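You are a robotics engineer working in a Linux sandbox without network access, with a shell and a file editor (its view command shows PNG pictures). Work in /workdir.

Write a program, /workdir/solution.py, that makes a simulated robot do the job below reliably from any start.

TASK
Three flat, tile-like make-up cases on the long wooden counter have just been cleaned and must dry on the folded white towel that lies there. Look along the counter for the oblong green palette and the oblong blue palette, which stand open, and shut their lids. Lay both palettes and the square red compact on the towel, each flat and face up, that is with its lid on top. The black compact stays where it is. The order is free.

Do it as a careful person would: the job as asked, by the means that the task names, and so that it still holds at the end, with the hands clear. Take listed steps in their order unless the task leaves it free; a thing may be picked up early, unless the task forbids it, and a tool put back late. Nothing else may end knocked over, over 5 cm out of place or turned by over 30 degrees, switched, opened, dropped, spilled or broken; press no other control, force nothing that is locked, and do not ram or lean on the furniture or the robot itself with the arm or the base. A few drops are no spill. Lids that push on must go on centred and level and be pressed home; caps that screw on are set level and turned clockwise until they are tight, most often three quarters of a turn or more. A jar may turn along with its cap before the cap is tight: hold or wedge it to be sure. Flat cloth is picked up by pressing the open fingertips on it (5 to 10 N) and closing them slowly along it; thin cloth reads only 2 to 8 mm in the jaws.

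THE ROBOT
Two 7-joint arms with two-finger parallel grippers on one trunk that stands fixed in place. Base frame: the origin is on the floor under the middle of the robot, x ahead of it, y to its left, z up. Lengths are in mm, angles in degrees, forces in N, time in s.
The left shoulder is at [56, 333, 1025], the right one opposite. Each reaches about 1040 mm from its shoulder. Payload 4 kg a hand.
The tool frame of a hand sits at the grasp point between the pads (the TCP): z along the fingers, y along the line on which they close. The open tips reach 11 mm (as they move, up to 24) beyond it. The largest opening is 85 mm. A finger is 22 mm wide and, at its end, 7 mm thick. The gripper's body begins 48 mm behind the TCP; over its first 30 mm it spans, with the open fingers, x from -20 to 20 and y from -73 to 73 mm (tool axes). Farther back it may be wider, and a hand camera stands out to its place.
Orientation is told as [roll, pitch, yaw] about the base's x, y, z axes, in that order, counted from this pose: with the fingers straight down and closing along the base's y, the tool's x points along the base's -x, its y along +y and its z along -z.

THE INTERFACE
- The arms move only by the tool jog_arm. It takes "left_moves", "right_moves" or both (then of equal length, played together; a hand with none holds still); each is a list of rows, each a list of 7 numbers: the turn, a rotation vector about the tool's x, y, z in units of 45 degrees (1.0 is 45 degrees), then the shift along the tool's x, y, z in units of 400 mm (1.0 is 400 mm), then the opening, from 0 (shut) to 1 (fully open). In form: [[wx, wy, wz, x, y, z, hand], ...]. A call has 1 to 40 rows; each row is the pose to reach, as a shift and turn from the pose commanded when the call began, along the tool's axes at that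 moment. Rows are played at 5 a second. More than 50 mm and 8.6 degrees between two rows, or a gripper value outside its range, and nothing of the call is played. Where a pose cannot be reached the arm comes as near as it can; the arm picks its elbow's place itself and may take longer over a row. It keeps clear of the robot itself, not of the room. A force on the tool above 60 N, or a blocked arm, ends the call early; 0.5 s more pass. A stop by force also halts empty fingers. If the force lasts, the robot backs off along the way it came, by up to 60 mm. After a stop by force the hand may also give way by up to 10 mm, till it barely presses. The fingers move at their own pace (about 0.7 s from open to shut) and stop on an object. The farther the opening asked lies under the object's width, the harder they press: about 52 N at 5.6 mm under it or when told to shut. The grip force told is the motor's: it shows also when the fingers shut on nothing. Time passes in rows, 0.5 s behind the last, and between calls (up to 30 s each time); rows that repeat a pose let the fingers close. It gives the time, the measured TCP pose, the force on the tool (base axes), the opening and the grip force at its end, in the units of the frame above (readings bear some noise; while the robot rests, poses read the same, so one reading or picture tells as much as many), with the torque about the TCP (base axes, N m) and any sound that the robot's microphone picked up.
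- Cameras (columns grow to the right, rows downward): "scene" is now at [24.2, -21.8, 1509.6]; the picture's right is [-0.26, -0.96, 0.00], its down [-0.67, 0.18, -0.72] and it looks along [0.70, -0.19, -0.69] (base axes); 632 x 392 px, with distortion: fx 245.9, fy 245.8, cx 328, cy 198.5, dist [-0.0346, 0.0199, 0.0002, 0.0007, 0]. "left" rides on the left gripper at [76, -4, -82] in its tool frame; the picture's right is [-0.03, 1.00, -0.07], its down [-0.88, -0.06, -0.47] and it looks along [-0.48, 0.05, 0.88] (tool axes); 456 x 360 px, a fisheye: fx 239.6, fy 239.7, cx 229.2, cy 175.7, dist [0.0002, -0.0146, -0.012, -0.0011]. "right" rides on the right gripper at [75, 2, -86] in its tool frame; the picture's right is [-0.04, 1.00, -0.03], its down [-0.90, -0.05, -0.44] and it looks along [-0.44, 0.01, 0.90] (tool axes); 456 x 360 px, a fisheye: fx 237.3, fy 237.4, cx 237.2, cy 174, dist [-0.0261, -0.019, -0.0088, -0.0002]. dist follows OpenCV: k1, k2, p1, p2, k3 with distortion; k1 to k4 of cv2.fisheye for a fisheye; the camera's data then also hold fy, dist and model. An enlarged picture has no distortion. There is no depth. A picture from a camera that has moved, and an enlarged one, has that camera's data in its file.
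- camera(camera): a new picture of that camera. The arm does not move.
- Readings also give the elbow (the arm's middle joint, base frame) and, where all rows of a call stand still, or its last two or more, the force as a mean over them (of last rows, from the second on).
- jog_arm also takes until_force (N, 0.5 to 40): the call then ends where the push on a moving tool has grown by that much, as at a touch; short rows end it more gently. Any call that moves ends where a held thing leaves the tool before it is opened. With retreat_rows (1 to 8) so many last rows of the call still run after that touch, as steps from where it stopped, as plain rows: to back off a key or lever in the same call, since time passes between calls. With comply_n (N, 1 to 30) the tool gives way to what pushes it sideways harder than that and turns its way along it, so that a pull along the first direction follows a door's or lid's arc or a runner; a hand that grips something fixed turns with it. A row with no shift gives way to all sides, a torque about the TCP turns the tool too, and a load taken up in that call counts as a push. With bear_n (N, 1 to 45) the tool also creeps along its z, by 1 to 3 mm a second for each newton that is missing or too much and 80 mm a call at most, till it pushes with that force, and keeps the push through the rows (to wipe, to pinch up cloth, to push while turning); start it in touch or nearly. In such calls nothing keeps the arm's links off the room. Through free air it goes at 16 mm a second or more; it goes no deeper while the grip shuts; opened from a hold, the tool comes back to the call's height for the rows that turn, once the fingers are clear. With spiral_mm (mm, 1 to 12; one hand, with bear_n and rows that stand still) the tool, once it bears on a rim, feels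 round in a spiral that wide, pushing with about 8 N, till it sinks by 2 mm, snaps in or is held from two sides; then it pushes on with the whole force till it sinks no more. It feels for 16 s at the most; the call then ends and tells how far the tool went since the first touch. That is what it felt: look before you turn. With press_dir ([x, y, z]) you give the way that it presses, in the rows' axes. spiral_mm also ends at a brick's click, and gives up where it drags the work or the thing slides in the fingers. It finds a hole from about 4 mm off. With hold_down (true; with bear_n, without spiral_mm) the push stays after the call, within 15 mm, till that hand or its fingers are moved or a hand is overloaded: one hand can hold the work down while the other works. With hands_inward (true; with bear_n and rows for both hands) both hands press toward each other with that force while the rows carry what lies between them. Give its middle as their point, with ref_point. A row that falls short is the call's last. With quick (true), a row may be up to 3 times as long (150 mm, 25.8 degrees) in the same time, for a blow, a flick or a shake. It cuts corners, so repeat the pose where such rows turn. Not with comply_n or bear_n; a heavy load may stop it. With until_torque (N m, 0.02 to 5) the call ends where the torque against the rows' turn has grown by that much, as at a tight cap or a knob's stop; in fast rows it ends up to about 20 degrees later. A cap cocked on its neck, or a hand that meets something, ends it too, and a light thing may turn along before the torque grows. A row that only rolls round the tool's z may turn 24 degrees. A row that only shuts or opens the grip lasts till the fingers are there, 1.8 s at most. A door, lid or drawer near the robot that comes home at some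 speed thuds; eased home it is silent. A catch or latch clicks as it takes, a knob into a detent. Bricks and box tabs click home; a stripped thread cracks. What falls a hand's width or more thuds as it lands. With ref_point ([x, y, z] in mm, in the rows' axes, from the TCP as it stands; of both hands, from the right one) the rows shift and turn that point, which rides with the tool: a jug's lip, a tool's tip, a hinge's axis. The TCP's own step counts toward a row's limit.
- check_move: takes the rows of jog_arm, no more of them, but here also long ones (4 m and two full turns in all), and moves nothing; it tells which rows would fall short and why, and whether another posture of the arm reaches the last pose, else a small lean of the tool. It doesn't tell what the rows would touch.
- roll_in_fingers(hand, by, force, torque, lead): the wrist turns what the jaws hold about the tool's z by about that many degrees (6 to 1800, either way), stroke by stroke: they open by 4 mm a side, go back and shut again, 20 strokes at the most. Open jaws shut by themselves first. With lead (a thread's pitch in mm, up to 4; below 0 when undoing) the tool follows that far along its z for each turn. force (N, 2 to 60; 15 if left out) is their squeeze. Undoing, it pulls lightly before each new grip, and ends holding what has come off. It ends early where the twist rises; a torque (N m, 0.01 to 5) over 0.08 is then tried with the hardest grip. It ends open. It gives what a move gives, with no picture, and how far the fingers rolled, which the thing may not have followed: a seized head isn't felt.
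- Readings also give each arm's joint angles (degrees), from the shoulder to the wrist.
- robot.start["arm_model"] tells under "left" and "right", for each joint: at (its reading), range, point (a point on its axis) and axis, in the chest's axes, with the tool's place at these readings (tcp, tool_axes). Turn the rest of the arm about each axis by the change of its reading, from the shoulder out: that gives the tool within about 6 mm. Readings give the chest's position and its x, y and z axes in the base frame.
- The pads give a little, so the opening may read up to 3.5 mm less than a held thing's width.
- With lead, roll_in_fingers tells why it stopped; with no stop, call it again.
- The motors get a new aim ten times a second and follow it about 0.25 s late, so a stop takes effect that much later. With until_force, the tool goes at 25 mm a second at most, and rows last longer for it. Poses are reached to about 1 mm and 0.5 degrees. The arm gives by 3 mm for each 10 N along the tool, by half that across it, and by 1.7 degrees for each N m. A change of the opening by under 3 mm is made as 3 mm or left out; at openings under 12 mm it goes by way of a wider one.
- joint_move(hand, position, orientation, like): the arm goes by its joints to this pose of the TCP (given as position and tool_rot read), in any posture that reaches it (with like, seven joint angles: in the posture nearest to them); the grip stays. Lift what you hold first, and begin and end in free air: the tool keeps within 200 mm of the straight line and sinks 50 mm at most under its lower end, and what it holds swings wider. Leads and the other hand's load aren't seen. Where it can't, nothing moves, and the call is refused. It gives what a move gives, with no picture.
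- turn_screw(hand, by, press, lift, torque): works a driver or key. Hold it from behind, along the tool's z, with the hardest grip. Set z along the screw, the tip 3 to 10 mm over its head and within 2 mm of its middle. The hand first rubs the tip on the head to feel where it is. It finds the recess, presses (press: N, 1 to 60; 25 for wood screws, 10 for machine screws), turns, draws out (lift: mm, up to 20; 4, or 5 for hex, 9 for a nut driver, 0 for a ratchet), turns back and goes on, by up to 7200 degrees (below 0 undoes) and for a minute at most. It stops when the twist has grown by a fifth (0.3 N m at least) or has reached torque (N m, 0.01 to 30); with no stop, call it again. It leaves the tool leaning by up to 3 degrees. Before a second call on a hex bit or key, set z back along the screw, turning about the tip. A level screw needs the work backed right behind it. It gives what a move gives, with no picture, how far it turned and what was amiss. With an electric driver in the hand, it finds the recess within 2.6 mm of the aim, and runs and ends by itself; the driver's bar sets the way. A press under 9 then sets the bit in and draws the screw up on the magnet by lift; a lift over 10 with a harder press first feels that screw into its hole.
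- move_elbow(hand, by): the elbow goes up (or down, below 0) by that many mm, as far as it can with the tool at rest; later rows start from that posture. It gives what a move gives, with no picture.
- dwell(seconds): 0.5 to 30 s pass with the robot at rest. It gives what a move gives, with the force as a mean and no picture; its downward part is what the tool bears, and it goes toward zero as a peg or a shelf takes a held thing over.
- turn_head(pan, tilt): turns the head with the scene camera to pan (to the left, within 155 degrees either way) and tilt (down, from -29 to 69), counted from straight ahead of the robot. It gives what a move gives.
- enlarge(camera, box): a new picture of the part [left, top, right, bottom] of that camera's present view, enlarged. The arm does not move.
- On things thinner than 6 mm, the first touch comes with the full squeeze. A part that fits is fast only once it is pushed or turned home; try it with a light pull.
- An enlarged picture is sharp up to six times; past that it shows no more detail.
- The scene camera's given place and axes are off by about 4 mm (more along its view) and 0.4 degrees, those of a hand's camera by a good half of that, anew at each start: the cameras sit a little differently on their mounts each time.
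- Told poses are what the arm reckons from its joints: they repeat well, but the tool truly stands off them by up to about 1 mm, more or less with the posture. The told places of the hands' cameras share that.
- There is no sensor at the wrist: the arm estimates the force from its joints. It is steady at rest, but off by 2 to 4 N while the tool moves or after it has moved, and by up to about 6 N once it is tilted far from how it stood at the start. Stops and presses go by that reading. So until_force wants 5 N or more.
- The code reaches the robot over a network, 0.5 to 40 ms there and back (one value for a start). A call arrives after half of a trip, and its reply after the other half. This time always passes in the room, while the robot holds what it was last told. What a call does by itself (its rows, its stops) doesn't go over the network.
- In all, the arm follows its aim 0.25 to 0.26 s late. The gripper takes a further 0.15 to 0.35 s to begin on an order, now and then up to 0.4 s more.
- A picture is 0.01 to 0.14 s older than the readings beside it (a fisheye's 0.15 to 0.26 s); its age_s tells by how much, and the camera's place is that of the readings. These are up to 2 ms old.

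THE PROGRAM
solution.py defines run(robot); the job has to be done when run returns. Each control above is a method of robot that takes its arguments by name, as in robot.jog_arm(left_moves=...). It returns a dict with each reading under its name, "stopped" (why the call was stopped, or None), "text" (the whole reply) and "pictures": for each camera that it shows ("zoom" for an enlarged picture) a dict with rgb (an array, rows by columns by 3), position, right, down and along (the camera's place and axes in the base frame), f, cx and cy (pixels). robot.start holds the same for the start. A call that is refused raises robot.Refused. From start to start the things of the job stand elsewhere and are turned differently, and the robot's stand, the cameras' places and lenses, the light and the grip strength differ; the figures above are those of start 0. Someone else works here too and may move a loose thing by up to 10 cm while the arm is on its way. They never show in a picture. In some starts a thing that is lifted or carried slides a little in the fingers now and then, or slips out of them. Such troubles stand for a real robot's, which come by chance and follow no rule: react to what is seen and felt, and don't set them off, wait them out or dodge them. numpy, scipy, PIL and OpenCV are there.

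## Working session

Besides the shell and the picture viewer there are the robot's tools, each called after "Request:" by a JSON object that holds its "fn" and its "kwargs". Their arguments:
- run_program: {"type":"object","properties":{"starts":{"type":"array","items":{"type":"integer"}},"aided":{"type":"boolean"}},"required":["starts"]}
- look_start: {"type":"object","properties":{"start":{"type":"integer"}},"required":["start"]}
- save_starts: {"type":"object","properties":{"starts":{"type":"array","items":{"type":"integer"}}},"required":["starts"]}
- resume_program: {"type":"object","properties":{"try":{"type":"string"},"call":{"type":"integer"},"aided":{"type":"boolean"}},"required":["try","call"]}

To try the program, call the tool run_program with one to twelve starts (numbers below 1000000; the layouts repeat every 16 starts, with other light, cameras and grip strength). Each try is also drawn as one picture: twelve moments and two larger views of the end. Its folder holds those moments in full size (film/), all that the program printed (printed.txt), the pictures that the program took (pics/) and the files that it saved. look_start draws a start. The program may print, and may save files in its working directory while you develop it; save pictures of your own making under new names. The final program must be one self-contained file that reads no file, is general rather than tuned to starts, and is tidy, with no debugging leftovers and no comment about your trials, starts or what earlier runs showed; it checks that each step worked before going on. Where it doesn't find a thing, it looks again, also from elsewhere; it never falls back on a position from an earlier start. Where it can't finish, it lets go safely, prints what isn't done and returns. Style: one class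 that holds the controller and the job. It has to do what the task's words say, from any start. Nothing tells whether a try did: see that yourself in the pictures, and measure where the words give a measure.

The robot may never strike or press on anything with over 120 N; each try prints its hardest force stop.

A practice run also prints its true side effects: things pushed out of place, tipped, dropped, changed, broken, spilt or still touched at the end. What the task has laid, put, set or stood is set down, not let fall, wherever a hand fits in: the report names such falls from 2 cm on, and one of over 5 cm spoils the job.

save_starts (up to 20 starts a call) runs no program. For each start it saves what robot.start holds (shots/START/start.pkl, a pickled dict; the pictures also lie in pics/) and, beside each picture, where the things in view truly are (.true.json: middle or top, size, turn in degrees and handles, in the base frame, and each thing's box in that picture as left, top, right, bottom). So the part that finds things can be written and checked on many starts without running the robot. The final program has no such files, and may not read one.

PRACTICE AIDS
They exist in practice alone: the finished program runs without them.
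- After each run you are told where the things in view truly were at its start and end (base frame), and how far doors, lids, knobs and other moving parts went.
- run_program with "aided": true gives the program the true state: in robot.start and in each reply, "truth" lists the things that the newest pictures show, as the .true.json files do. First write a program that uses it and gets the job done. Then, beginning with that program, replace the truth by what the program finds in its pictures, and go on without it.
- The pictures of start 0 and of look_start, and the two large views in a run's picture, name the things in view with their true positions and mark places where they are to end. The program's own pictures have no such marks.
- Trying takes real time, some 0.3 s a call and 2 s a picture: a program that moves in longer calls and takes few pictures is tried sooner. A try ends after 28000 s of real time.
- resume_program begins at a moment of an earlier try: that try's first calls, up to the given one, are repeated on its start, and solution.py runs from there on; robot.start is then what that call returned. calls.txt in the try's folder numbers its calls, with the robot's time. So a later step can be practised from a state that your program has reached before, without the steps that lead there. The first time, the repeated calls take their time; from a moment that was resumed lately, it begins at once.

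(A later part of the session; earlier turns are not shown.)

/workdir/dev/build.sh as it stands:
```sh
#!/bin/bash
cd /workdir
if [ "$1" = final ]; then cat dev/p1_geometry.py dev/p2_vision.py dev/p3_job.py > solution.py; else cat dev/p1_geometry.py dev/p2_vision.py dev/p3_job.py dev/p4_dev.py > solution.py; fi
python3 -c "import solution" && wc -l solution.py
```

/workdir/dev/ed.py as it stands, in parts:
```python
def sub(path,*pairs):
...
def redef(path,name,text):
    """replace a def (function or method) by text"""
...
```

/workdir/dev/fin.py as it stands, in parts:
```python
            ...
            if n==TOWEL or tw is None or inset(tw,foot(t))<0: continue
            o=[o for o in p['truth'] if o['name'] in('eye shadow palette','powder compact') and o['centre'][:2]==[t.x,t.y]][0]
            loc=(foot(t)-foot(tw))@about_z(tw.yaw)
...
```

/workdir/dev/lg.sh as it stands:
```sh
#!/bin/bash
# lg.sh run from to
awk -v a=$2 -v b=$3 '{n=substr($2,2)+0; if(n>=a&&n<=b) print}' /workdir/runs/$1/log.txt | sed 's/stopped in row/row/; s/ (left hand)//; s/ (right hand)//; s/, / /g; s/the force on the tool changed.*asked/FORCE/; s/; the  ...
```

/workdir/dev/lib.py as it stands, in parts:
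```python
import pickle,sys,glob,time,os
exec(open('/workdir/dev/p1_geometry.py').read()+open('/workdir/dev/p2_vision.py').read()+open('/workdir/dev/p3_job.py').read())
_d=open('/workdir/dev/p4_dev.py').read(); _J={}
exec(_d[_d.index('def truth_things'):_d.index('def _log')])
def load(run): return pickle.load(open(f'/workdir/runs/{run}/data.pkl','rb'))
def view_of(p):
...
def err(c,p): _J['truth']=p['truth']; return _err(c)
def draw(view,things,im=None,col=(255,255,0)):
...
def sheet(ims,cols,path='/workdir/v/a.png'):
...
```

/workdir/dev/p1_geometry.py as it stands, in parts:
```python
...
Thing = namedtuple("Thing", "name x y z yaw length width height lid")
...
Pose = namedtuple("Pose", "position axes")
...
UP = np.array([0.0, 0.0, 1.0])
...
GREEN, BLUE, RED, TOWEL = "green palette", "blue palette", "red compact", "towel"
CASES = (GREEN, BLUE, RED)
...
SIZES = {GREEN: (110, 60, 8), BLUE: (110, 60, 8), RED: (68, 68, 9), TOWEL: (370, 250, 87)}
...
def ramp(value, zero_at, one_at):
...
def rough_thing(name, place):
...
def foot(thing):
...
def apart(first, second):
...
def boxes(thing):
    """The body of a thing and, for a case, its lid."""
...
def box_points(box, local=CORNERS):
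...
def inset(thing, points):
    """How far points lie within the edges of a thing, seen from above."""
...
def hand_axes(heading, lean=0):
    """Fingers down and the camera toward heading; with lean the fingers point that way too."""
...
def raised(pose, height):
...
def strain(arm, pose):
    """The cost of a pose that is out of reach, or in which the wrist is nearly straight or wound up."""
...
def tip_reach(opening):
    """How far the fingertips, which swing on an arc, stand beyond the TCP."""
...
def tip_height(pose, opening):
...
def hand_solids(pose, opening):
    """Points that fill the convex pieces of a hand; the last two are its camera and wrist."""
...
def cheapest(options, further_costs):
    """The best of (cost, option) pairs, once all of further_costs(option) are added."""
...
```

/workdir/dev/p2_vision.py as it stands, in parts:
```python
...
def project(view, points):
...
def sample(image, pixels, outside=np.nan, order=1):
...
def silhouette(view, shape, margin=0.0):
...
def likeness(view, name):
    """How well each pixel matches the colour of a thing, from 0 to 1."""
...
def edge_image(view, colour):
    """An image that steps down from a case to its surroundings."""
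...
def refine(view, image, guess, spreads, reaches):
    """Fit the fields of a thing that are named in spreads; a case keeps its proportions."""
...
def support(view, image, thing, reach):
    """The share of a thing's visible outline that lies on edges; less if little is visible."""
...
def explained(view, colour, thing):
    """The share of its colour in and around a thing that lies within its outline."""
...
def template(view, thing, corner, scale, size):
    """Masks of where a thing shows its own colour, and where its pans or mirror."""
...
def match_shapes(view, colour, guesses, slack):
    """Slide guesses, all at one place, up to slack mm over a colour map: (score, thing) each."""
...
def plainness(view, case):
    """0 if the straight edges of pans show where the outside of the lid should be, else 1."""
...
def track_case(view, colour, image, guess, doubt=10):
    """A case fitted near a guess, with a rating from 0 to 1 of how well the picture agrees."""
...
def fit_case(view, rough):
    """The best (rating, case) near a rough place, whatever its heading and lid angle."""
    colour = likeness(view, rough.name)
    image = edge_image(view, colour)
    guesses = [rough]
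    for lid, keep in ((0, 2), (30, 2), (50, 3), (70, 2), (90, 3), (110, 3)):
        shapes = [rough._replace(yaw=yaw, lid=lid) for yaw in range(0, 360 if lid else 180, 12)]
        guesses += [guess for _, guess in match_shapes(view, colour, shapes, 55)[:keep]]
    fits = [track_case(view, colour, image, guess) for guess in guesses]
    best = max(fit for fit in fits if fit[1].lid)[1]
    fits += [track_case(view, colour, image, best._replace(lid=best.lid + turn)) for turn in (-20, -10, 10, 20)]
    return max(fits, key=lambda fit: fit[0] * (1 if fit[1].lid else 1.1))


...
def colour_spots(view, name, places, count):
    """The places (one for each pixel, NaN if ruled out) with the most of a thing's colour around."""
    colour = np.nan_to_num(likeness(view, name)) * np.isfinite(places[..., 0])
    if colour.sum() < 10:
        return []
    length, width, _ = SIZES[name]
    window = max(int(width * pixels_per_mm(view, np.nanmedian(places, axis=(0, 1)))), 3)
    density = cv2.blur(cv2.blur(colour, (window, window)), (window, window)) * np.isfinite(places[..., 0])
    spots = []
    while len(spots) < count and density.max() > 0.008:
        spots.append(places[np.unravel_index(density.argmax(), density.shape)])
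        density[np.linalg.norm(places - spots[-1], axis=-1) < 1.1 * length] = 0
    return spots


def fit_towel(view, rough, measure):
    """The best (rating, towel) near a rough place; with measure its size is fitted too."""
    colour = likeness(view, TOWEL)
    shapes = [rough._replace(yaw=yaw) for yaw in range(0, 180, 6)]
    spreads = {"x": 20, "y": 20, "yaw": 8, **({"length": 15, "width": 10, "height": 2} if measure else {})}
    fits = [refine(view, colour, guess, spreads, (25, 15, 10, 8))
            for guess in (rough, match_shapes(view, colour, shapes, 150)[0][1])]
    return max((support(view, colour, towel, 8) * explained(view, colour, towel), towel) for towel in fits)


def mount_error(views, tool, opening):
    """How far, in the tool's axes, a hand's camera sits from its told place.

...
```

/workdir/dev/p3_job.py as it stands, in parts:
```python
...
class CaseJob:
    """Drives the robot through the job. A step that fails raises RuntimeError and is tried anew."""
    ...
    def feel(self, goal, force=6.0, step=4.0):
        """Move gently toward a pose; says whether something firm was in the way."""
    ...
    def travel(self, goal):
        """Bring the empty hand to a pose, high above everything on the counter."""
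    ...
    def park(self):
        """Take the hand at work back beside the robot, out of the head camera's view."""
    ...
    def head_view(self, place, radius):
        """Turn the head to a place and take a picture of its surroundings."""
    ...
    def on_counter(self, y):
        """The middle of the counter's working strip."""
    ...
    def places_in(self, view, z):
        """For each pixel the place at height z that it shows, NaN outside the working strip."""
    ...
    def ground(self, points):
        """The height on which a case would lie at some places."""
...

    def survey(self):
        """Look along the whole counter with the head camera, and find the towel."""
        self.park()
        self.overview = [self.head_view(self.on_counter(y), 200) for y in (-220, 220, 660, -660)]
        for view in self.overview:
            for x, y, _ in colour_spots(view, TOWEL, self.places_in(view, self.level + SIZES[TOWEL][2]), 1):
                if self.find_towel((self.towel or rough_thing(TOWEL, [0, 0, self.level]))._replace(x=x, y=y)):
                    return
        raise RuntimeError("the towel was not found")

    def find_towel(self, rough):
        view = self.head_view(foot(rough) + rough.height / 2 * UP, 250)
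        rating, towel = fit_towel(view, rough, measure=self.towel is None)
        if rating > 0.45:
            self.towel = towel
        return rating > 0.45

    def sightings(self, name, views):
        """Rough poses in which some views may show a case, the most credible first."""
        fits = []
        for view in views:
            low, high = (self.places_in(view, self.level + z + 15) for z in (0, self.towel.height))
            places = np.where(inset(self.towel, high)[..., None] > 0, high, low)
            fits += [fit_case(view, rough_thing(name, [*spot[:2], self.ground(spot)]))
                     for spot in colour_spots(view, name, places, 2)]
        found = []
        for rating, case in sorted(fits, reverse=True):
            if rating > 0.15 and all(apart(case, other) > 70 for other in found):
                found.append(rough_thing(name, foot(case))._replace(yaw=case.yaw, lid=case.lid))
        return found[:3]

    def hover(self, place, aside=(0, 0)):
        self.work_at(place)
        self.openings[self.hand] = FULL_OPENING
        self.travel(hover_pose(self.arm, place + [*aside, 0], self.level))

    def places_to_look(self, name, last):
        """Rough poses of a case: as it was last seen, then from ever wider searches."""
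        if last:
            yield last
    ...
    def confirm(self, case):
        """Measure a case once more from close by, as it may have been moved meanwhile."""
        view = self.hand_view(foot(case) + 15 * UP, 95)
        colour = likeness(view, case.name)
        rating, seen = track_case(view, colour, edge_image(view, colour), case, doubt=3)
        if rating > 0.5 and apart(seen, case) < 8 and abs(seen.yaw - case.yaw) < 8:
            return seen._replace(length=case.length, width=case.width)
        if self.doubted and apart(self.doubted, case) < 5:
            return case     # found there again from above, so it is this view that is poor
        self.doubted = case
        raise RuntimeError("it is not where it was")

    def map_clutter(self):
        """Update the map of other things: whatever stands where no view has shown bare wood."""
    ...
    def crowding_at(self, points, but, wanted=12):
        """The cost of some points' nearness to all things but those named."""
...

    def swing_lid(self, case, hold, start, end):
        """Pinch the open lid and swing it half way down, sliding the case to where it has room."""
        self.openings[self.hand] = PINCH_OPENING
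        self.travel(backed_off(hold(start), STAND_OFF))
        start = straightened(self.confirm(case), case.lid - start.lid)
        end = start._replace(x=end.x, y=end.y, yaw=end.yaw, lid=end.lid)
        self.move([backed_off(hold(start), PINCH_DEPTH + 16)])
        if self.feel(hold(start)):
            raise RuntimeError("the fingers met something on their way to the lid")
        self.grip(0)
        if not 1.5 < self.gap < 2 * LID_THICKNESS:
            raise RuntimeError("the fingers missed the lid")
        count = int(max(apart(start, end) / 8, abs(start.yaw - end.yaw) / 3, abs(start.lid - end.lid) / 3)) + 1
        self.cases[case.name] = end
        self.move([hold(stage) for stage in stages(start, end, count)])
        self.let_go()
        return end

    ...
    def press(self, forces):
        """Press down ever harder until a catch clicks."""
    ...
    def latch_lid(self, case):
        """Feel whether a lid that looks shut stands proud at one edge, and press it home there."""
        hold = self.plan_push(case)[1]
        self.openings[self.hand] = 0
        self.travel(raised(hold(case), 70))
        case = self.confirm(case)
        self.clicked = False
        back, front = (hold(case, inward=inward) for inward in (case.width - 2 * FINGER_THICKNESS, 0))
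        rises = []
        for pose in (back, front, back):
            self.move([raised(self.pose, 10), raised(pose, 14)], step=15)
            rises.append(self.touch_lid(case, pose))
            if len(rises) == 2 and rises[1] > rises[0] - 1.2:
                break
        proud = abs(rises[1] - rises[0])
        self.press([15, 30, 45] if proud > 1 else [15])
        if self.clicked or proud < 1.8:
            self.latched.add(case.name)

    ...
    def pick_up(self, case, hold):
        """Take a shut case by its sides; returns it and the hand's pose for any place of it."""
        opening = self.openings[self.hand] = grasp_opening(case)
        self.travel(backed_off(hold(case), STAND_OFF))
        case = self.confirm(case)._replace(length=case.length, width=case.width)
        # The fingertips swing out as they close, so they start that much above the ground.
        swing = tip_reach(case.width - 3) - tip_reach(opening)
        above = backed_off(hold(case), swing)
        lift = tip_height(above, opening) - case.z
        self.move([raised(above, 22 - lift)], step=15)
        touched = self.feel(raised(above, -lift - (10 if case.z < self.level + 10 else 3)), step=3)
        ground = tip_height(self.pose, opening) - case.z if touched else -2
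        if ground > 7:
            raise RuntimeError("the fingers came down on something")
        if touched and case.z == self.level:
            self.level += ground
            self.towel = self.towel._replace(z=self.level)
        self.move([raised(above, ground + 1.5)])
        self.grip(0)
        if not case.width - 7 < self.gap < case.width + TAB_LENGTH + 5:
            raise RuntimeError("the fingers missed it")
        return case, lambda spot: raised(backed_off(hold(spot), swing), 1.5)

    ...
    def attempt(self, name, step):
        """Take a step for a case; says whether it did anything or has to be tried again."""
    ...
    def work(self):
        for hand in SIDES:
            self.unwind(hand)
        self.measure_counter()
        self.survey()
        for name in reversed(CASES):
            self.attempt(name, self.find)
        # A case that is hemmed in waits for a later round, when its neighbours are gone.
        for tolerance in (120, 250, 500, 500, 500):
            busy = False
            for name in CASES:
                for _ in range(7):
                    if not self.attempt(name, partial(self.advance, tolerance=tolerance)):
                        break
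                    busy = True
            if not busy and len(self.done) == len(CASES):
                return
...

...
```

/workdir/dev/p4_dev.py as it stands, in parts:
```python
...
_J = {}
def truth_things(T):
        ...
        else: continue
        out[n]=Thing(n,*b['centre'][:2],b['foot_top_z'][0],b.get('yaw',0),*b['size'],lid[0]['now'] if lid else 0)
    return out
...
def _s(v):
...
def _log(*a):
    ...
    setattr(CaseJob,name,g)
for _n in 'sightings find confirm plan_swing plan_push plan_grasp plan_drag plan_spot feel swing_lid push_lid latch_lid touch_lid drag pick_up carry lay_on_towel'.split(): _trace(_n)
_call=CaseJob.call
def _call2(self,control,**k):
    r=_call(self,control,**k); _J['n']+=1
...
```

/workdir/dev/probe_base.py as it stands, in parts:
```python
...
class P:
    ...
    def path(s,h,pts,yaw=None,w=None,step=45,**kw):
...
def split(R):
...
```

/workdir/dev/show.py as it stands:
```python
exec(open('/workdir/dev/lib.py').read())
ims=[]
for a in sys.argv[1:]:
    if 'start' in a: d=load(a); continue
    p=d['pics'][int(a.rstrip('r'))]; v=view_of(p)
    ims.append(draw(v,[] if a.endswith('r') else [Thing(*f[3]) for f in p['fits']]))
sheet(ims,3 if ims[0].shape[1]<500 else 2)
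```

```bash
cd /workdir && dev/lg.sh 012_start35 54 100 170 | grep -v "jog l 1 \[" | sed 's/ q \[[^]]*\]//' | cut -c1-150; python3 dev/show.py 012_start46 10r 11r 2r 3r
```

```text
 89.3 #54 p16 fit_case 0.96 blu err(-2.0 -0.3 7.3 y-0.4 W-1.3 l0.6/91)
 89.3 #54 p16 find blue palette -> blu err(-2.0 -0.3 7.3 y-0.4 W-1.3 l0.6/91) 
 89.3 #54 p16 sightings green palette -> [gre err(-0.6 -5.2 7.3 y-0.2 W-2.0 l-0.8/112) gre err(328.7 321.0 7.3 y52.5 W-2.0 l-91.1/112) gre err(367.7 -
 100.7 #55 p16 jog l 6 [459.5 292.7 1061.6] [0.0 20.3 175.1] F [0.8 0.6 0.9] w 85.2 g0 
 101.5 #57 p17 fit_case 1.00 gre err(-2.8 0.4 7.3 y-0.2 W-2.2 l0.8/112)
 101.5 #57 p17 find green palette -> gre err(-2.8 0.4 7.3 y-0.2 W-2.2 l0.8/112) 
 103.5 #58 p17 jog l 3 [456.8 297.4 1062.5] [0.0 19.8 175.6] F [-0.5 -0.1 1.9] w 85.2 g0 
 104.2 #60 p18 fit_case 1.00 gre err(-2.7 0.8 7.3 y-0.2 W-2.1 l0.7/112)
 104.2 #60 p18 find green palette -> gre err(-2.7 0.8 7.3 y-0.2 W-2.1 l0.7/112) 
 104.2 #60 p18 plan_swing -> [27.93 [pinch_pose[-1 0 0] gre(575 286 837 y247 W59.9 l101) gre(620 286 837 y207 W59.9 l48)]] (0.4s)
 110.6 #61 p18 jog l 17 [625.8 263.8 960.8] [-11.1 0.1 -113.3] F [0.8 -0.1 2.7] w 28.0 g0 
 111.3 #63 p19 track_case 0.66 gre err(1.2 0.9 7.3 y4.8 W-2.8 l-1.6/112)
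 111.3 #63 p19 confirm gre(565 290 837 y247 W59.9 l113) -> gre err(1.2 0.9 7.3 y4.8 W-2.1 l-1.6/112) 
 114.5 #65 p19 jog l 9 6.0 [620.1 273.4 912.1] [-9.0 0.2 -108.3] F [0.6 1.8 1.9] w 28.0 g0 
 114.5 #65 p19 feel [620.4 273.1 912.3] -> False 
 116.4 #66 p19 jog l 4 [619.9 273.4 914.4] [-9.1 0.2 -108.3] F [0.1 1.3 5.2] w 6.0 g38 
 120.3 #67 p19 jog l 17 [615.2 298.5 897.9] [42.4 0.5 -153.2] F [-4.4 1.2 4.5] w 5.2 g37 
 121.7 #68 p19 jog l 4 [615.3 298.5 897.9] [42.3 0.5 -153.2] F [-4.5 1.3 4.4] w 5.2 g38 
 123.8 #69 p19 jog l 4 [615.2 298.5 897.9] [42.4 0.5 -153.2] F [-4.5 0.4 -0.5] w 18.8 g0 
 125.1 #70 p19 jog l 4 [599.2 328.2 932.5] [42.1 0.2 -153.2] F [-2.8 -0.2 -0.1] w 18.8 g0 
 125.1 #70 p19 swing_lid gre(565 290 837 y247 W59.9 l113) -> gre(620 286 837 y207 W59.9 l48) 
 125.1 #70 p19 plan_push -> [0.00 push_pose[180 0]] (0.0s)
 128.5 #71 p19 jog l 14 [632.6 260.7 959.0] [0.1 -0.1 -153.2] F [-1.7 0.1 1.6] w 0.0 g32 
 129.2 #73 p20 track_case 0.99 gre err(3.3 1.0 7.3 y0.2 W-3.4 l1.0/46)
 129.2 #73 p20 !! confirm it is not where it was
 129.2 #73 p20 !! push_lid it is not where it was
 130.6 #74 p20 jog l 4 [632.7 260.8 1008.4] [0.1 -0.1 -153.2] F [0.0 0.3 0.6] w 0.0 g32 
 133.1 #75 p20 jog l 10 [512.8 293.5 1062.3] [-0.3 20.1 175.6] F [-1.4 1.1 0.8] w 85.2 g0 
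 133.8 #77 p21 fit_case 1.00 gre err(-2.3 0.1 7.3 y0.1 W-2.2 l1.4/46)
 133.8 #77 p21 find green palette -> gre err(-2.3 0.1 7.3 y0.1 W-2.2 l1.4/46) 
 133.8 #77 p21 plan_push -> [0.00 push_pose[180 0]] (0.0s)
 133.8 #77 p21 plan_push -> [0.00 push_pose[180 0]] (0.0s)
 138.9 #78 p21 jog l 11 [629.3 253.5 957.8] [0.0 -0.2 -153.8] F [-0.5 -0.2 1.9] w 0.0 g32 
 139.8 #80 p22 track_case 1.00 gre err(3.3 1.3 7.3 y0.2 W-3.5 l1.0/46)
 139.8 #80 p22 confirm gre(618 277 837 y206 W59.8 l47) -> gre err(3.3 1.3 7.3 y0.2 W-2.2 l1.0/46) 
 141.2 #81 p22 jog l 4 [634.9 254.5 917.5] [0.0 -0.1 -153.8] F [-0.1 0.6 2.0] w 0.0 g32 
 144.0 #82 p22 jog l 11 20 [619.1 287.7 884.6] [0.3 0.3 -153.8] F [-0.8 0.2 1.1] w 0.0 g32 
 146.3 #83 p22 jog l 9 7 [618.3 288.7 861.4] [0.0 -0.1 -153.8] F [0.8 0.5 2.7] w 0.0 g32 
 146.3 #83 p22 feel [617.9 289.4 860.2] -> False 
 146.3 #83 p22 !! touch_lid the fingers did not come to rest on the lid
 146.3 #83 p22 !! push_lid the fingers did not come to rest on the lid
 147.7 #84 p22 jog l 4 [617.7 289.1 910.8] [0.1 0.0 -153.8] F [0.1 1.5 3.1] w 0.0 g32 
 150.6 #85 p22 jog l 12 [516.5 287.3 1062.1] [-0.1 19.8 174.9] F [-1.9 -0.7 0.6] w 84.8 g0 
 151.3 #87 p23 fit_case 1.00 gre err(-0.9 -1.0 7.3 y-0.4 W-1.7 l0.0/46)
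 153.8 #88 p23 jog l 5 [426.9 249.7 1062.0] [0.1 20.4 168.0] F [-1.1 -0.3 -0.1] w 84.8 g0 
 154.5 #90 p24 fit_case 1.00 gre err(-2.1 -2.3 7.3 y-0.3 W-2.3 l0.1/46)
 154.5 #90 p24 find green palette -> gre err(-2.1 -2.3 7.3 y-0.3 W-2.3 l0.1/46) 
 154.5 #90 p24 plan_push -> [0.00 push_pose[180 0]] (0.0s)
 154.5 #90 p24 plan_push -> [0.00 push_pose[180 0]] (0.0s)
 159.7 #91 p24 jog l 12 [603.0 301.8 958.1] [-0.1 0.0 -154.6] F [-0.9 0.1 1.2] w 0.0 g31 
 160.5 #93 p25 track_case 1.00 gre err(3.5 0.3 7.3 y-0.2 W-3.3 l0.1/46)
 160.5 #93 p25 confirm gre(592 326 837 y206 W59.7 l46) -> gre err(3.5 0.3 7.3 y-0.2 W-2.3 l0.1/46) 
 161.9 #94 p25 jog l 4 [609.1 305.4 918.1] [-0.1 0.0 -154.1] F [0.1 0.6 1.9] w 0.0 g31 
 164.6 #95 p25 jog l 11 20 [592.9 337.4 884.1] [-0.1 0.0 -154.1] F [-0.7 1.0 2.1] w 0.0 g32 
 166.8 #96 p25 jog l 9 7 [592.3 338.7 870.7] [-0.1 0.0 -154.1] F [-0.4 -0.1 3.8] w 0.0 g32 STOP row 8: FORCE; the c 
 168.4 #97 p25 jog l 8 7 [592.4 338.7 870.8] [-0.1 0.0 -154.1] F [-0.2 -0.2 3.4] w 0.0 g31 STOP row 5: FORCE; the c 
 168.4 #97 p25 feel [592.1 339.4 860.1] -> True 
 168.4 #97 p25 touch_lid gre(597 328 837 y206 W59.7 l0) -> -3.29 
 170.7 #98 p25 jog l 9 bear15 [593.1 339.0 870.0] [-0.1 0.2 -154.1] F [-3.3 0.2 15.5] w 0.0 g30 
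 173.0 #99 p25 jog l 9 bear28 [594.4 338.6 868.0] [0.2 0.6 -154.4] F [-4.7 1.4 28.7] w 0.0 g30 click
 174.4 #100 p25 jog l 4 [592.8 338.6 901.8] [0.1 0.1 -154.4] F [0.0 -0.4 -0.2] w 0.0 g32 
 174.4 #100 p25 push_lid gre(592 326 837 y206 W59.7 l46) -> None 
```

View /workdir/v/a.png

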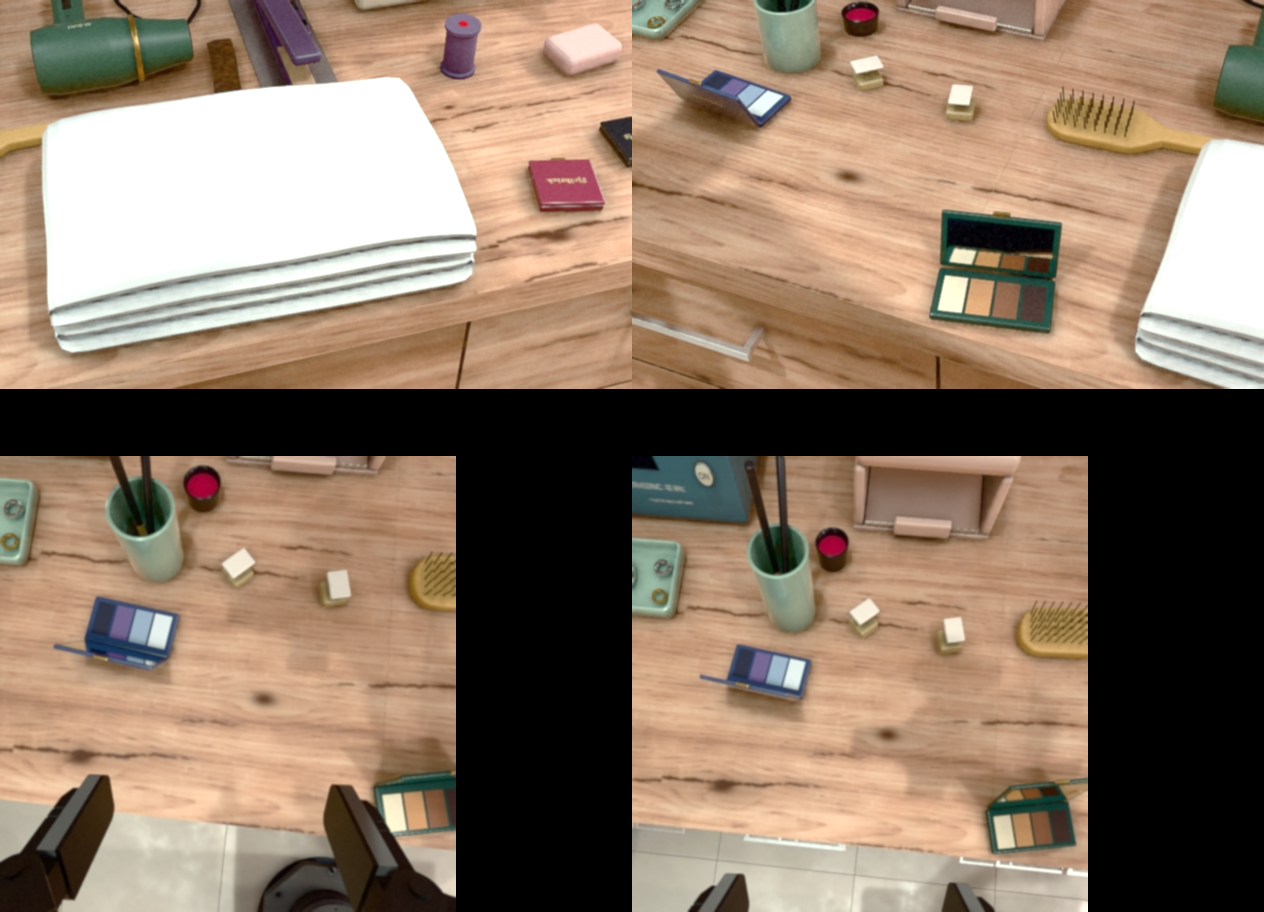

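```bash
cd /workdir && python3 - <<'E'
exec(open('/workdir/dev/ed.py').read())
sub('p2_vision.py','''    density = cv2.blur(cv2.blur(colour, (window, window)), (window, window)) * np.isfinite(places[..., 0])
''','''    blur = partial(ndimage.uniform_filter, size=window, mode="constant")
    density = blur(blur(colour)) * np.isfinite(places[..., 0])
''')
redef('p2_vision.py','fit_towel','''
def fit_towel(view, rough, measure):
    """The best (rating, towel) near a rough place; with measure its size is fitted too."""
    colour = likeness(view, TOWEL)
    guesses = [rough]
    for slack in (150, 60):
        shapes = [guesses[-1]._replace(yaw=yaw) for yaw in range(0, 180, 6)]
        guesses.append(match_shapes(view, colour, shapes, slack)[0][1])
    spreads = {"x": 20, "y": 20, "yaw": 8, **({"length": 15, "width": 10, "height": 2} if measure else {})}
    fits = [refine(view, colour, guess, spreads, (25, 15, 10, 8)) for guess in guesses]
    return max((support(view, colour, towel, 8) * explained(view, colour, towel), towel) for towel in fits)
''')
redef('p3_job.py','survey','''
    def survey(self):
        """Look along the whole counter with the head camera, and find the towel."""
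        self.park()
        self.overview = [self.head_view(self.on_counter(y), 200) for y in (-220, 220, 660, -660)]
        rough = self.towel or rough_thing(TOWEL, self.on_counter(0))
        spots = [spot for view in self.overview
                 for spot in colour_spots(view, TOWEL, self.places_in(view, self.level + rough.height / 2), 1)]
        spots += [self.on_counter(y) for y in range(-600, 601, 200)]
        if not any(self.find_towel(rough._replace(x=x, y=y)) for x, y, _ in spots) and not self.towel:
            raise RuntimeError("the towel was not found")
''')
redef('p3_job.py','find_towel','''
    def find_towel(self, rough):
        """Measure the towel with the head camera; says whether it is near a rough place."""
        for _ in range(2):
            view = self.head_view(foot(rough) + rough.height / 2 * UP, 250)
            rating, towel = fit_towel(view, rough, measure=self.towel is None)
            if apart(towel, rough) < 80:
                break
            rough = rough._replace(x=towel.x, y=towel.y, yaw=towel.yaw)
        if rating > 0.5:
            self.towel = towel
        return rating > 0.5
''')
redef('p3_job.py','sightings','''
    def sightings(self, name, views):
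        """Rough poses in which some views may show a case, the most credible first."""
        def rough(case):
            return rough_thing(name, foot(case))._replace(yaw=case.yaw, lid=case.lid)

        doubtful = []
        for view in views:
            low, high = (self.places_in(view, self.level + z + 15) for z in (0, self.towel.height))
            places = np.where(inset(self.towel, high)[..., None] > 0, high, low)
            for spot in colour_spots(view, name, places, 5):
                rating, case = fit_case(view, rough_thing(name, [*spot[:2], self.ground(spot)]))
                if rating > 0.72:
                    yield rough(case)
                elif rating > 0.2:
                    doubtful.append((rating, case))
        for _ in range(3):
            if doubtful:
                case = max(doubtful)[1]
                doubtful = [fit for fit in doubtful if apart(fit[1], case) > 70]
                yield rough(case)
''')
sub('p3_job.py','''        if rating > 0.5 and apart(seen, case) < 8 and abs(seen.yaw - case.yaw) < 8:
''','''        if rating > 0.5 and max(apart(seen, case), abs(seen.yaw - case.yaw)) < (16 if rating > 0.85 else 8):
''',
'''        self.press([15, 30, 45] if proud > 1 else [15])
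''','''        self.press([15, 30, 38, 45] if proud > 1 else [15])
''',
'''        touched = self.feel(raised(above, -lift - (10 if case.z < self.level + 10 else 3)), step=3)
''','''        touched = self.feel(raised(above, -lift - (18 if case.z == self.level else 3)), step=3)
''',
'''            self.level += ground
            self.towel = self.towel._replace(z=self.level)
''','''            self.set_level(self.level + ground)
''',
'''    def swing_lid(self, case, hold, start, end):
''','''    def set_level(self, level):
        self.level = level
        self.towel = self.towel._replace(z=level)

    def touch_counter(self):
        """Take the counter's exact height by a gentle touch on a bare place."""
        places = [self.on_counter(y) - [x, 0, 0] for x, y in product((30, 70, 110), range(-600, 601, 30))]
        poses = [Pose(place + tip_reach(0) * UP, hand_axes(0)) for place in places]
        cost, pose = cheapest([(np.linalg.norm(pose.position - self.pose.position) / 50, pose) for pose in poses],
                              lambda pose: [strain(self.arm, pose), self.crowding_at(hand_solids(pose, 0), [], 60)])
        if cost < 60:
            self.openings[self.hand] = 0
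            self.travel(raised(pose, 70))
            if self.feel(raised(pose, -20)) and tip_height(self.pose, 0) < self.level + 12:
                self.set_level(tip_height(self.pose, 0))

    def swing_lid(self, case, hold, start, end):
''',
'''            self.attempt(name, self.find)
''','''            self.attempt(name, self.find)
        self.map_clutter()
        self.touch_counter()
''')
sub('p4_dev.py',"for _n in 'sightings find confirm","for _n in 'set_level find confirm")
s=open('/workdir/dev/p4_dev.py').read()
s=s.replace("_call=CaseJob.call\n","""_sight=CaseJob.sightings
def _sight2(self,name,views):
    it=_sight(self,name,views)
    while True:
        _J['quiet']=True; t=_time.process_time(); c=next(it,None); _J['quiet']=False
        if c is None: return
        _log('sighting',_s(c),'(%.1fs)'%(_time.process_time()-t)); yield c
CaseJob.sightings=_sight2
_call=CaseJob.call
""")
open('/workdir/dev/p4_dev.py','w').write(s)
E
cat > dev/sight.py <<'E'
exec(open('/workdir/dev/lib.py').read())
from multiprocessing import Pool
import types
def one(run):
    d=load(run); job=CaseJob(types.SimpleNamespace(start=pickle.load(open('/workdir/shots/0/start.pkl','rb')))); T={}
    P=[p for p in d['pics'] if p['cam']=='scene']
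    for p in P[:4]: T.update(truth_things(p['truth']))
    job.towel=T[TOWEL]; job.level=T[GREEN].z; job.edge=d['edge']; V=[view_of(p) for p in P[:4]]; s=run
    sp=[x for v in V for x in colour_spots(v,TOWEL,job.places_in(v,job.level+44),1)]
    s+=' towel spot %.0f'%np.linalg.norm((sp[0]-foot(T[TOWEL]))[:2])
    r,t=fit_towel(view_of(P[4]),rough_thing(TOWEL,[*sp[0][:2],job.level]),True); s+=' %.2f %s'%(r,err(t,P[4]))
    for n in CASES:
        t0=time.time()
        for k,c in enumerate(job.sightings(n,V)):
            if apart(c,T[n])<100: s+=' | %s #%d %.0fmm %.0fs'%(n[:3],k,apart(c,T[n]),time.time()-t0); break
        else: s+=' | %s MISSED'%n
    return s
cv2.setNumThreads(1)
print('\n'.join(Pool(2).map(one,sorted(os.path.basename(r) for a in sys.argv[1:] for r in glob.glob('/workdir/runs/'+a+'*')),1)))
E
dev/build.sh; python3 dev/sight.py 010_start4 011 012
```

```text
1495 solution.py
010_start4 towel spot 10 0.98 tow err(7.7 3.7 0.0 y-0.9 W-17.4 l0.0/0) L0.2 top-3.2 | gre #0 11mm 11s | blu #0 18mm 1s | red #0 3mm 1s
011_start0 towel spot 20 0.98 tow err(-8.0 -2.0 0.0 y-0.9 W-21.8 l0.0/0) L0.7 top-3.3 | gre #0 3mm 4s | blu #0 1mm 1s | red #0 4mm 1s
011_start1 towel spot 35 0.98 tow err(-2.6 -0.9 0.0 y-0.8 W-20.3 l0.0/0) L-0.1 top-3.3 | gre #0 3mm 1s | blu #0 5mm 3s | red #0 5mm 1s
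011_start11 towel spot 19 0.96 tow err(-8.8 -2.7 -1.0 y-0.9 W-22.6 l0.0/0) L-3.9 top-2.5 | gre #0 4mm 3s | blu #2 13mm 2s | red #0 4mm 1s
011_start12 towel spot 80 0.97 tow err(10.6 0.2 0.0 y-0.7 W-15.2 l0.0/0) L1.4 top-3.0 | gre #0 9mm 6s | blu #0 5mm 3s | red #0 3mm 1s
011_start8 towel spot 13 0.97 tow err(-10.6 6.5 0.0 y-1.2 W-24.0 l0.0/0) L-6.8 top-3.7 | gre #0 7mm 4s | blu #2 7mm 2s | red #0 7mm 1s
011_start9 towel spot 28 0.97 tow err(-16.7 0.0 1.0 y-0.6 W-24.8 l0.0/0) L-2.0 top-2.7 | gre #0 8mm 3s | blu #0 11mm 1s | red #0 12mm 1s
012_start34 towel spot 18 0.97 tow err(-6.0 -6.1 0.0 y-0.2 W-22.5 l0.0/0) L0.2 top-3.3 | gre #0 8mm 4s | blu #0 6mm 1s | red #0 11mm 1s
012_start35 towel spot 3 0.97 tow err(12.7 -6.6 0.0 y-1.2 W-14.2 l0.0/0) L3.9 top-3.0 | gre #0 6mm 1s | blu #0 9mm 1s | red #0 10mm 1s
012_start36 towel spot 7 0.96 tow err(13.5 0.4 0.0 y-0.2 W-14.0 l0.0/0) L4.4 top-3.0 | gre #0 1mm 8s | blu #2 16mm 3s | red #0 5mm 1s
012_start37 towel spot 41 0.98 tow err(-7.8 -12.8 0.0 y-0.9 W-22.5 l0.0/0) L-0.3 top-3.4 | gre #1 13mm 3s | blu #0 17mm 2s | red #0 17mm 1s
012_start38 towel spot 12 0.97 tow err(0.9 -1.5 0.0 y-1.3 W-15.9 l0.0/0) L6.2 top-2.8 | gre #0 9mm 1s | blu #0 16mm 1s | red #0 6mm 1s
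012_start39 towel spot 21 0.97 tow err(-8.3 4.4 0.0 y-0.1 W-19.7 l0.0/0) L0.6 top-3.3 | gre #0 2mm 4s | blu #0 7mm 2s | red #0 3mm 1s
012_start40 towel spot 27 0.97 tow err(-0.5 -6.5 0.0 y-0.5 W-18.1 l0.0/0) L5.2 top-3.1 | gre #0 5mm 1s | blu #0 2mm 1s | red #0 7mm 1s
012_start42 towel spot 4 0.97 tow err(10.9 2.2 0.0 y-1.1 W-20.5 l0.0/0) L0.1 top-3.5 | gre #0 4mm 1s | blu #0 3mm 1s | red #0 2mm 1s
012_start45 towel spot 13 0.98 tow err(0.0 -3.5 -1.0 y-0.7 W-19.1 l0.0/0) L1.6 top-2.3 | gre #3 6mm 10s | blu #2 7mm 3s | red #0 9mm 1s
012_start46 towel spot 12 0.96 tow err(2.8 3.8 0.0 y-0.2 W-17.9 l0.0/0) L2.0 top-3.0 | gre #0 8mm 1s | blu #1 11mm 6s | red #0 11mm 1s
012_start47 towel spot 16 0.96 tow err(0.2 2.3 0.0 y-0.4 W-18.8 l0.0/0) L4.2 top-3.2 | gre #0 5mm 4s | blu #2 4mm 3s | red #0 7mm 1s
```

```bash
cd /workdir && python3 - <<'E'
exec(open('/workdir/dev/lib.py').read())
import types
ims=[]
for run,n in (('011_start11',BLUE),('011_start8',BLUE),('012_start36',BLUE),('012_start37',GREEN),('012_start45',GREEN),('012_start46',BLUE),('012_start47',BLUE)):
    d=load(run); job=CaseJob(types.SimpleNamespace(start=pickle.load(open('/workdir/shots/0/start.pkl','rb')))); T={}
    P=[p for p in d['pics'] if p['cam']=='scene']
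    for p in P[:4]: T.update(truth_things(p['truth']))
    job.towel=T[TOWEL]; job.level=T[GREEN].z; job.edge=d['edge']
    for p in P[:3]:
        v=view_of(p)
        low, high = (job.places_in(v, job.level + z + 15) for z in (0, job.towel.height))
        places = np.where(inset(job.towel, high)[..., None] > 0, high, low)
        for spot in colour_spots(v,n,places,5):
            r,c=fit_case(v,rough_thing(n,[*spot[:2],job.ground(spot)]))
            if r>.72 and apart(c,T[n])>100:
                print(run,'%.2f'%r,_s(c)); im=draw(v,[c]); u=project(v,foot(c)).astype(int); im=np.pad(im,((90,90),(90,90),(0,0)))
                ims.append(cv2.resize(im[u[1]:u[1]+180,u[0]:u[0]+180],(270,270)))
sheet(ims[:12],4)
E
```

```text
011_start11 0.86 blu(663 -584 837 y90 W63.6 l119)
011_start11 0.87 blu(664 -584 837 y91 W63.2 l115)
011_start8 0.77 blu(666 -564 833 y267 W62.8 l46)
011_start8 0.73 blu(668 -566 833 y269 W64.8 l38)
012_start36 0.92 blu(642 -611 836 y268 W58.2 l45)
012_start36 0.74 blu(645 -617 836 y88 W64.7 l97)
012_start37 0.74 gre(844 -12 934 y91 W60.1 l0)
012_start45 0.72 gre(988 28 832 y93 W61.4 l43)
012_start45 0.77 gre(870 22 917 y272 W60.2 l100)
012_start46 0.89 blu(648 170 833 y279 W62.6 l52)
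012_start47 0.83 blu(716 -613 849 y93 W64.8 l0)
012_start47 0.83 blu(718 -612 849 y94 W63.6 l0)
```

View /workdir/v/a.png

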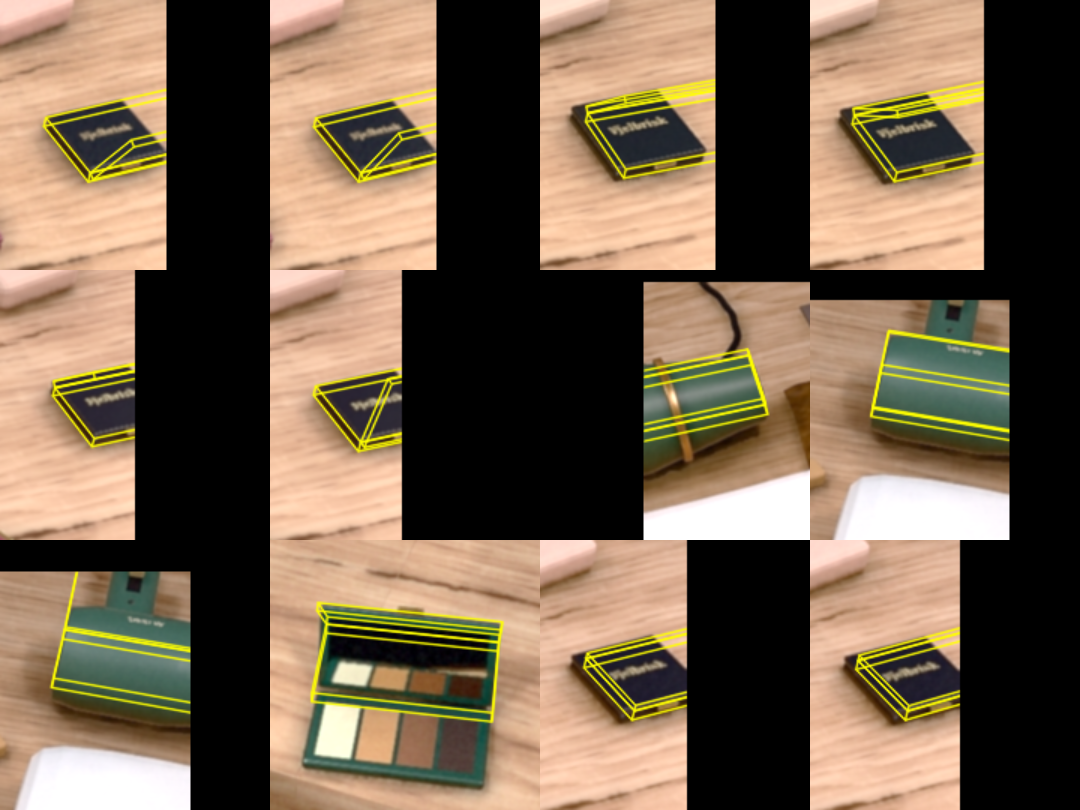

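```bash
cd /workdir && cat > dev/t3.py <<'E'
exec(open('/workdir/dev/lib.py').read())
from multiprocessing import Pool
np.set_printoptions(suppress=True,precision=2,linewidth=200)
def fill(v,col,c):
    n=max(v.hidden.shape); body=template(v,c,0,1,n)[0][:v.hidden.shape[0],:v.hidden.shape[1]]>0
    x=col[body]; return np.nansum(x)/(np.isfinite(x).sum()+1)
def one(run):
    d=load(run); R=[]
    for i,p in enumerate(d['pics']):
        v=None; T=truth_things(p['truth']); T.pop(TOWEL,None)
        for o in p['truth'] or []:
            if o['name']=='powder compact' and any(l['name'].startswith('black') and np.linalg.norm(np.subtract(l['centre'],o['centre']))<15 for l in p['truth']):
                T['black']=Thing(RED,*o['centre'][:2],o['foot_top_z'][0],o['yaw'],*o['size'],0)
                if RED in T and apart(T[RED],T['black'])<5: del T[RED]
        for n,t in T.items():
            v=v or view_of(p)
            px=project(v,box_points(boxes(t)[0])); H,W=v.hidden.shape
            if (px<0).any() or (px>[W,H]).any() or (p['cam']=='scene' and i>14): continue
            if p['cam']!='scene' and n!='black' and not any(f[3][0]==n for f in p['fits']): continue
            t=t._replace(lid=t.lid*(t.lid>6))
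            col=likeness(v,t.name); c=track_case(v,col,edge_image(v,col),t,5)[1]
            for m in CASES: R.append(((p['cam']=='scene',m[:3],n[:3]),fill(v,likeness(v,m),c)))
    return R
cv2.setNumThreads(1); R={}
for k,x in sum(Pool(2).map(one,sorted(os.path.basename(r) for a in sys.argv[1:] for r in glob.glob('/workdir/runs/'+a+'*')),1),[]): R.setdefault(k,[]).append(x)
for k,v in sorted(R.items()):
    if max(v)>.05: print(k,len(v),np.percentile(v,[0,3,10,50,90,100]))
E
python3 dev/t3.py 010 011 012
```

```text
(False, 'blu', 'bla') 87 [0.   0.   0.   0.   0.43 0.68]
(False, 'blu', 'blu') 244 [0.23 0.34 0.42 0.66 0.93 0.95]
(False, 'blu', 'gre') 237 [0.   0.   0.   0.   0.   0.96]
(False, 'gre', 'gre') 237 [0.   0.32 0.44 0.74 0.92 0.94]
(False, 'red', 'red') 159 [0.16 0.78 0.84 0.88 0.91 0.92]
(True, 'blu', 'bla') 4 [0.   0.   0.   0.12 0.34 0.39]
(True, 'blu', 'blu') 36 [0.11 0.14 0.15 0.44 0.67 0.8 ]
(True, 'gre', 'gre') 45 [0.07 0.09 0.15 0.35 0.56 0.62]
(True, 'red', 'blu') 36 [0.   0.   0.   0.   0.02 0.15]
(True, 'red', 'red') 43 [0.53 0.58 0.67 0.74 0.8  0.85]
```

```bash
cd /workdir && python3 - <<'E'
exec(open('/workdir/dev/ed.py').read())
redef('p2_vision.py','track_case','''
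def credibility(view, colour, case):
    """From 0 to 1: whether size, lid angle, darkness, colour and lid face are those of a case."""
    inside = silhouette(view, boxes(case)) & ~view.hidden
    if not inside.any() or (case.lid and not 12 < case.lid < 125):
        return 0.0
    return (ramp(abs(case.width / SIZES[case.name][1] - 1), 0.25, 0.15)
            * ramp(np.mean(view.rgb[inside].mean(axis=-1) < 100), 0, 0.25)
            * ramp(colour[inside].mean(), 0.01, 0.05) * plainness(view, case))


def track_case(view, colour, image, guess, doubt=10):
    """A case fitted near a guess, with a rating from 0 to 1 of how well the picture agrees."""
    spreads = {"x": doubt, "y": doubt, "yaw": doubt, "width": doubt / 5, "lid": doubt if guess.lid else 0}
    case = refine(view, image, guess, spreads, (7, 5, 3, 2))
    return credibility(view, colour, case) * support(view, image, case, 1.5) * explained(view, colour, case), case
''')
sub('p2_vision.py','''    return max(fits, key=lambda fit: fit[0] * (1 if fit[1].lid else 1.1))
''','''    rating, case = max(fits, key=lambda fit: fit[0] * (1 if fit[1].lid else 1.1))
    cut_off = np.isnan(sample(view.hidden, project(view, box_points(boxes(case)[0])))).any()
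    return rating * (0.7 if cut_off else 1), case
''')
E
cat > dev/t4.py <<'E'
exec(open('/workdir/dev/lib.py').read())
from multiprocessing import Pool
def one(run):
    d=load(run); R=[]
    for i,p in enumerate(d['pics']):
        if p['cam']=='scene' or len(R)>1: continue
        for o in p['truth'] or []:
            if o['name'].startswith('black'):
                v=view_of(p); px=project(v,np.array(o['centre']))
                if (px>30).all() and (px<np.array(v.hidden.shape[::-1])-30).all():
                    R.append(round(fit_case(v,rough_thing(BLUE,np.add(o['centre'],[0,0,-12])))[0],2))
    return R
cv2.setNumThreads(1)
print(sorted(float(x) for x in sum(Pool(2).map(one,sorted(os.path.basename(r) for a in sys.argv[1:] for r in glob.glob('/workdir/runs/'+a+'*')),1),[])))
E
python3 dev/t4.py 010 011 012; dev/build.sh; python3 dev/sight.py 010_start4 011 012 | sed 's/towel.*top//'
```

```text
[0.0, 0.0, 0.0, 0.0, 0.0, 0.0, 0.0, 0.0, 0.0, 0.0, 0.0, 0.0, 0.0, 0.0, 0.0, 0.0, 0.0, 0.0, 0.0, 0.0, 0.0, 0.0, 0.03, 0.05, 0.05, 0.33, 0.47, 0.49, 0.5, 0.53, 0.55, 0.56, 0.57, 0.57, 0.58, 0.59, 0.59, 0.63, 0.64, 0.64, 0.66, 0.66, 0.7]
1503 solution.py
010_start4 -3.2 | gre #0 11mm 8s | blu #0 21mm 2s | red #0 3mm 1s
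011_start0 -3.3 | gre #0 3mm 3s | blu #0 1mm 1s | red #0 4mm 1s
011_start1 -3.3 | gre #0 3mm 1s | blu #0 5mm 3s | red #0 5mm 1s
011_start11 -2.5 | gre #0 4mm 5s | blu #0 3mm 4s | red #0 4mm 1s
011_start12 -3.0 | gre #0 9mm 8s | blu #0 5mm 5s | red #0 3mm 1s
011_start8 -3.7 | gre #0 7mm 6s | blu #0 7mm 3s | red #0 7mm 1s
011_start9 -2.7 | gre #0 8mm 6s | blu #0 11mm 1s | red #0 12mm 1s
012_start34 -3.3 | gre #0 8mm 6s | blu #0 6mm 1s | red #0 11mm 1s
012_start35 -3.0 | gre #0 6mm 1s | blu #0 9mm 1s | red #0 10mm 1s
012_start36 -3.0 | gre #0 1mm 13s | blu #0 6mm 5s | red #0 5mm 1s
012_start37 -3.4 | gre #0 13mm 3s | blu #0 17mm 3s | red #0 17mm 1s
012_start38 -2.8 | gre #0 9mm 1s | blu #0 16mm 1s | red #0 6mm 1s
012_start39 -3.3 | gre #0 2mm 4s | blu #0 7mm 2s | red #0 3mm 1s
012_start40 -3.1 | gre #0 5mm 1s | blu #0 6mm 4s | red #0 7mm 1s
012_start42 -3.5 | gre #0 4mm 1s | blu #0 3mm 1s | red #0 2mm 1s
012_start45 -2.3 | gre #0 6mm 12s | blu #0 7mm 3s | red #0 9mm 1s
012_start46 -3.0 | gre #0 8mm 1s | blu #1 11mm 9s | red #0 11mm 1s
012_start47 -3.2 | gre #0 5mm 4s | blu #0 4mm 3s | red #0 7mm 1s
```

```bash
cd /workdir && cat > dev/slips.py <<'E'
exec(open('/workdir/dev/lib.py').read())
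import re
for run in sorted(os.path.basename(r) for a in sys.argv[1:] for r in glob.glob('/workdir/runs/'+a+'*')):
    try: L=open(f'/workdir/runs/{run}/log.txt').read().split('\n'); d=load(run)
    except Exception: continue
    tw=None
    for p in d['pics']:
        for f in p['fits']:
            if f[0]=='fit_towel' and tw is None and f[2]>.5: tw=Thing(*f[3])
    for k,l in enumerate(L):
        if 'jog' in l and 'held thing left' in l:
            pos=np.array(eval(re.search(r'\[[^]]*\]',l).group())); row=re.search(r'row (\d+)',l).group(1); n=re.search(r'jog . (\d+)',l).group(1)
            nxt=[x for x in L[k:] if ' find ' in x][0]; i=int(nxt.split()[2][1:]); f=d['pics'][i]['fits'][0]; c=Thing(*f[3])
            print(run,c.name[:3],'row',row,'/',n,'hand inset %.0f h %.0f'%(inset(tw,pos),pos[2]-tw.z),'-> inset %.0f z %.0f r %.2f moved %.0f p%d'%(inset(tw,foot(c)),c.z-tw.z,f[2],np.hypot(*(foot(c)-pos)[:2]),i))
E
python3 dev/slips.py 009 010 011 012
```

```text
009_start3 red row 5 / 35 hand inset -88 h 106 -> inset -94 z 0 r 1.00 moved 7 p28
010_start14 gre row 12 / 19 hand inset -46 h 142 -> inset -59 z 0 r 0.99 moved 41 p20
010_start2 red row 5 / 36 hand inset -129 h 112 -> inset -131 z 0 r 0.98 moved 5 p26
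010_start5 blu row 11 / 35 hand inset -261 h 142 -> inset -303 z 0 r 0.99 moved 49 p23
010_start5 blu row 19 / 32 hand inset -50 h 142 -> inset -79 z 0 r 1.00 moved 39 p26
011_start12 gre row 10 / 24 hand inset -75 h 140 -> inset -124 z -1 r 1.00 moved 58 p31
012_start35 red row 6 / 16 hand inset -93 h 126 -> inset -92 z 0 r 0.99 moved 2 p39
012_start35 red row 10 / 36 hand inset -71 h 142 -> inset -85 z 0 r 0.99 moved 14 p43
012_start37 gre row 5 / 28 hand inset -226 h 100 -> inset -235 z -4 r 1.00 moved 18 p25
012_start38 red row 16 / 40 hand inset -54 h 143 -> inset -60 z 3 r 0.94 moved 10 p36
012_start38 red row 5 / 16 hand inset -63 h 105 -> inset -60 z 3 r 0.87 moved 4 p47
012_start39 gre row 11 / 23 hand inset -46 h 145 -> inset -53 z 1 r 0.97 moved 13 p23
012_start45 red row 7 / 18 hand inset -98 h 140 -> inset -98 z 1 r 0.97 moved 4 p34
```

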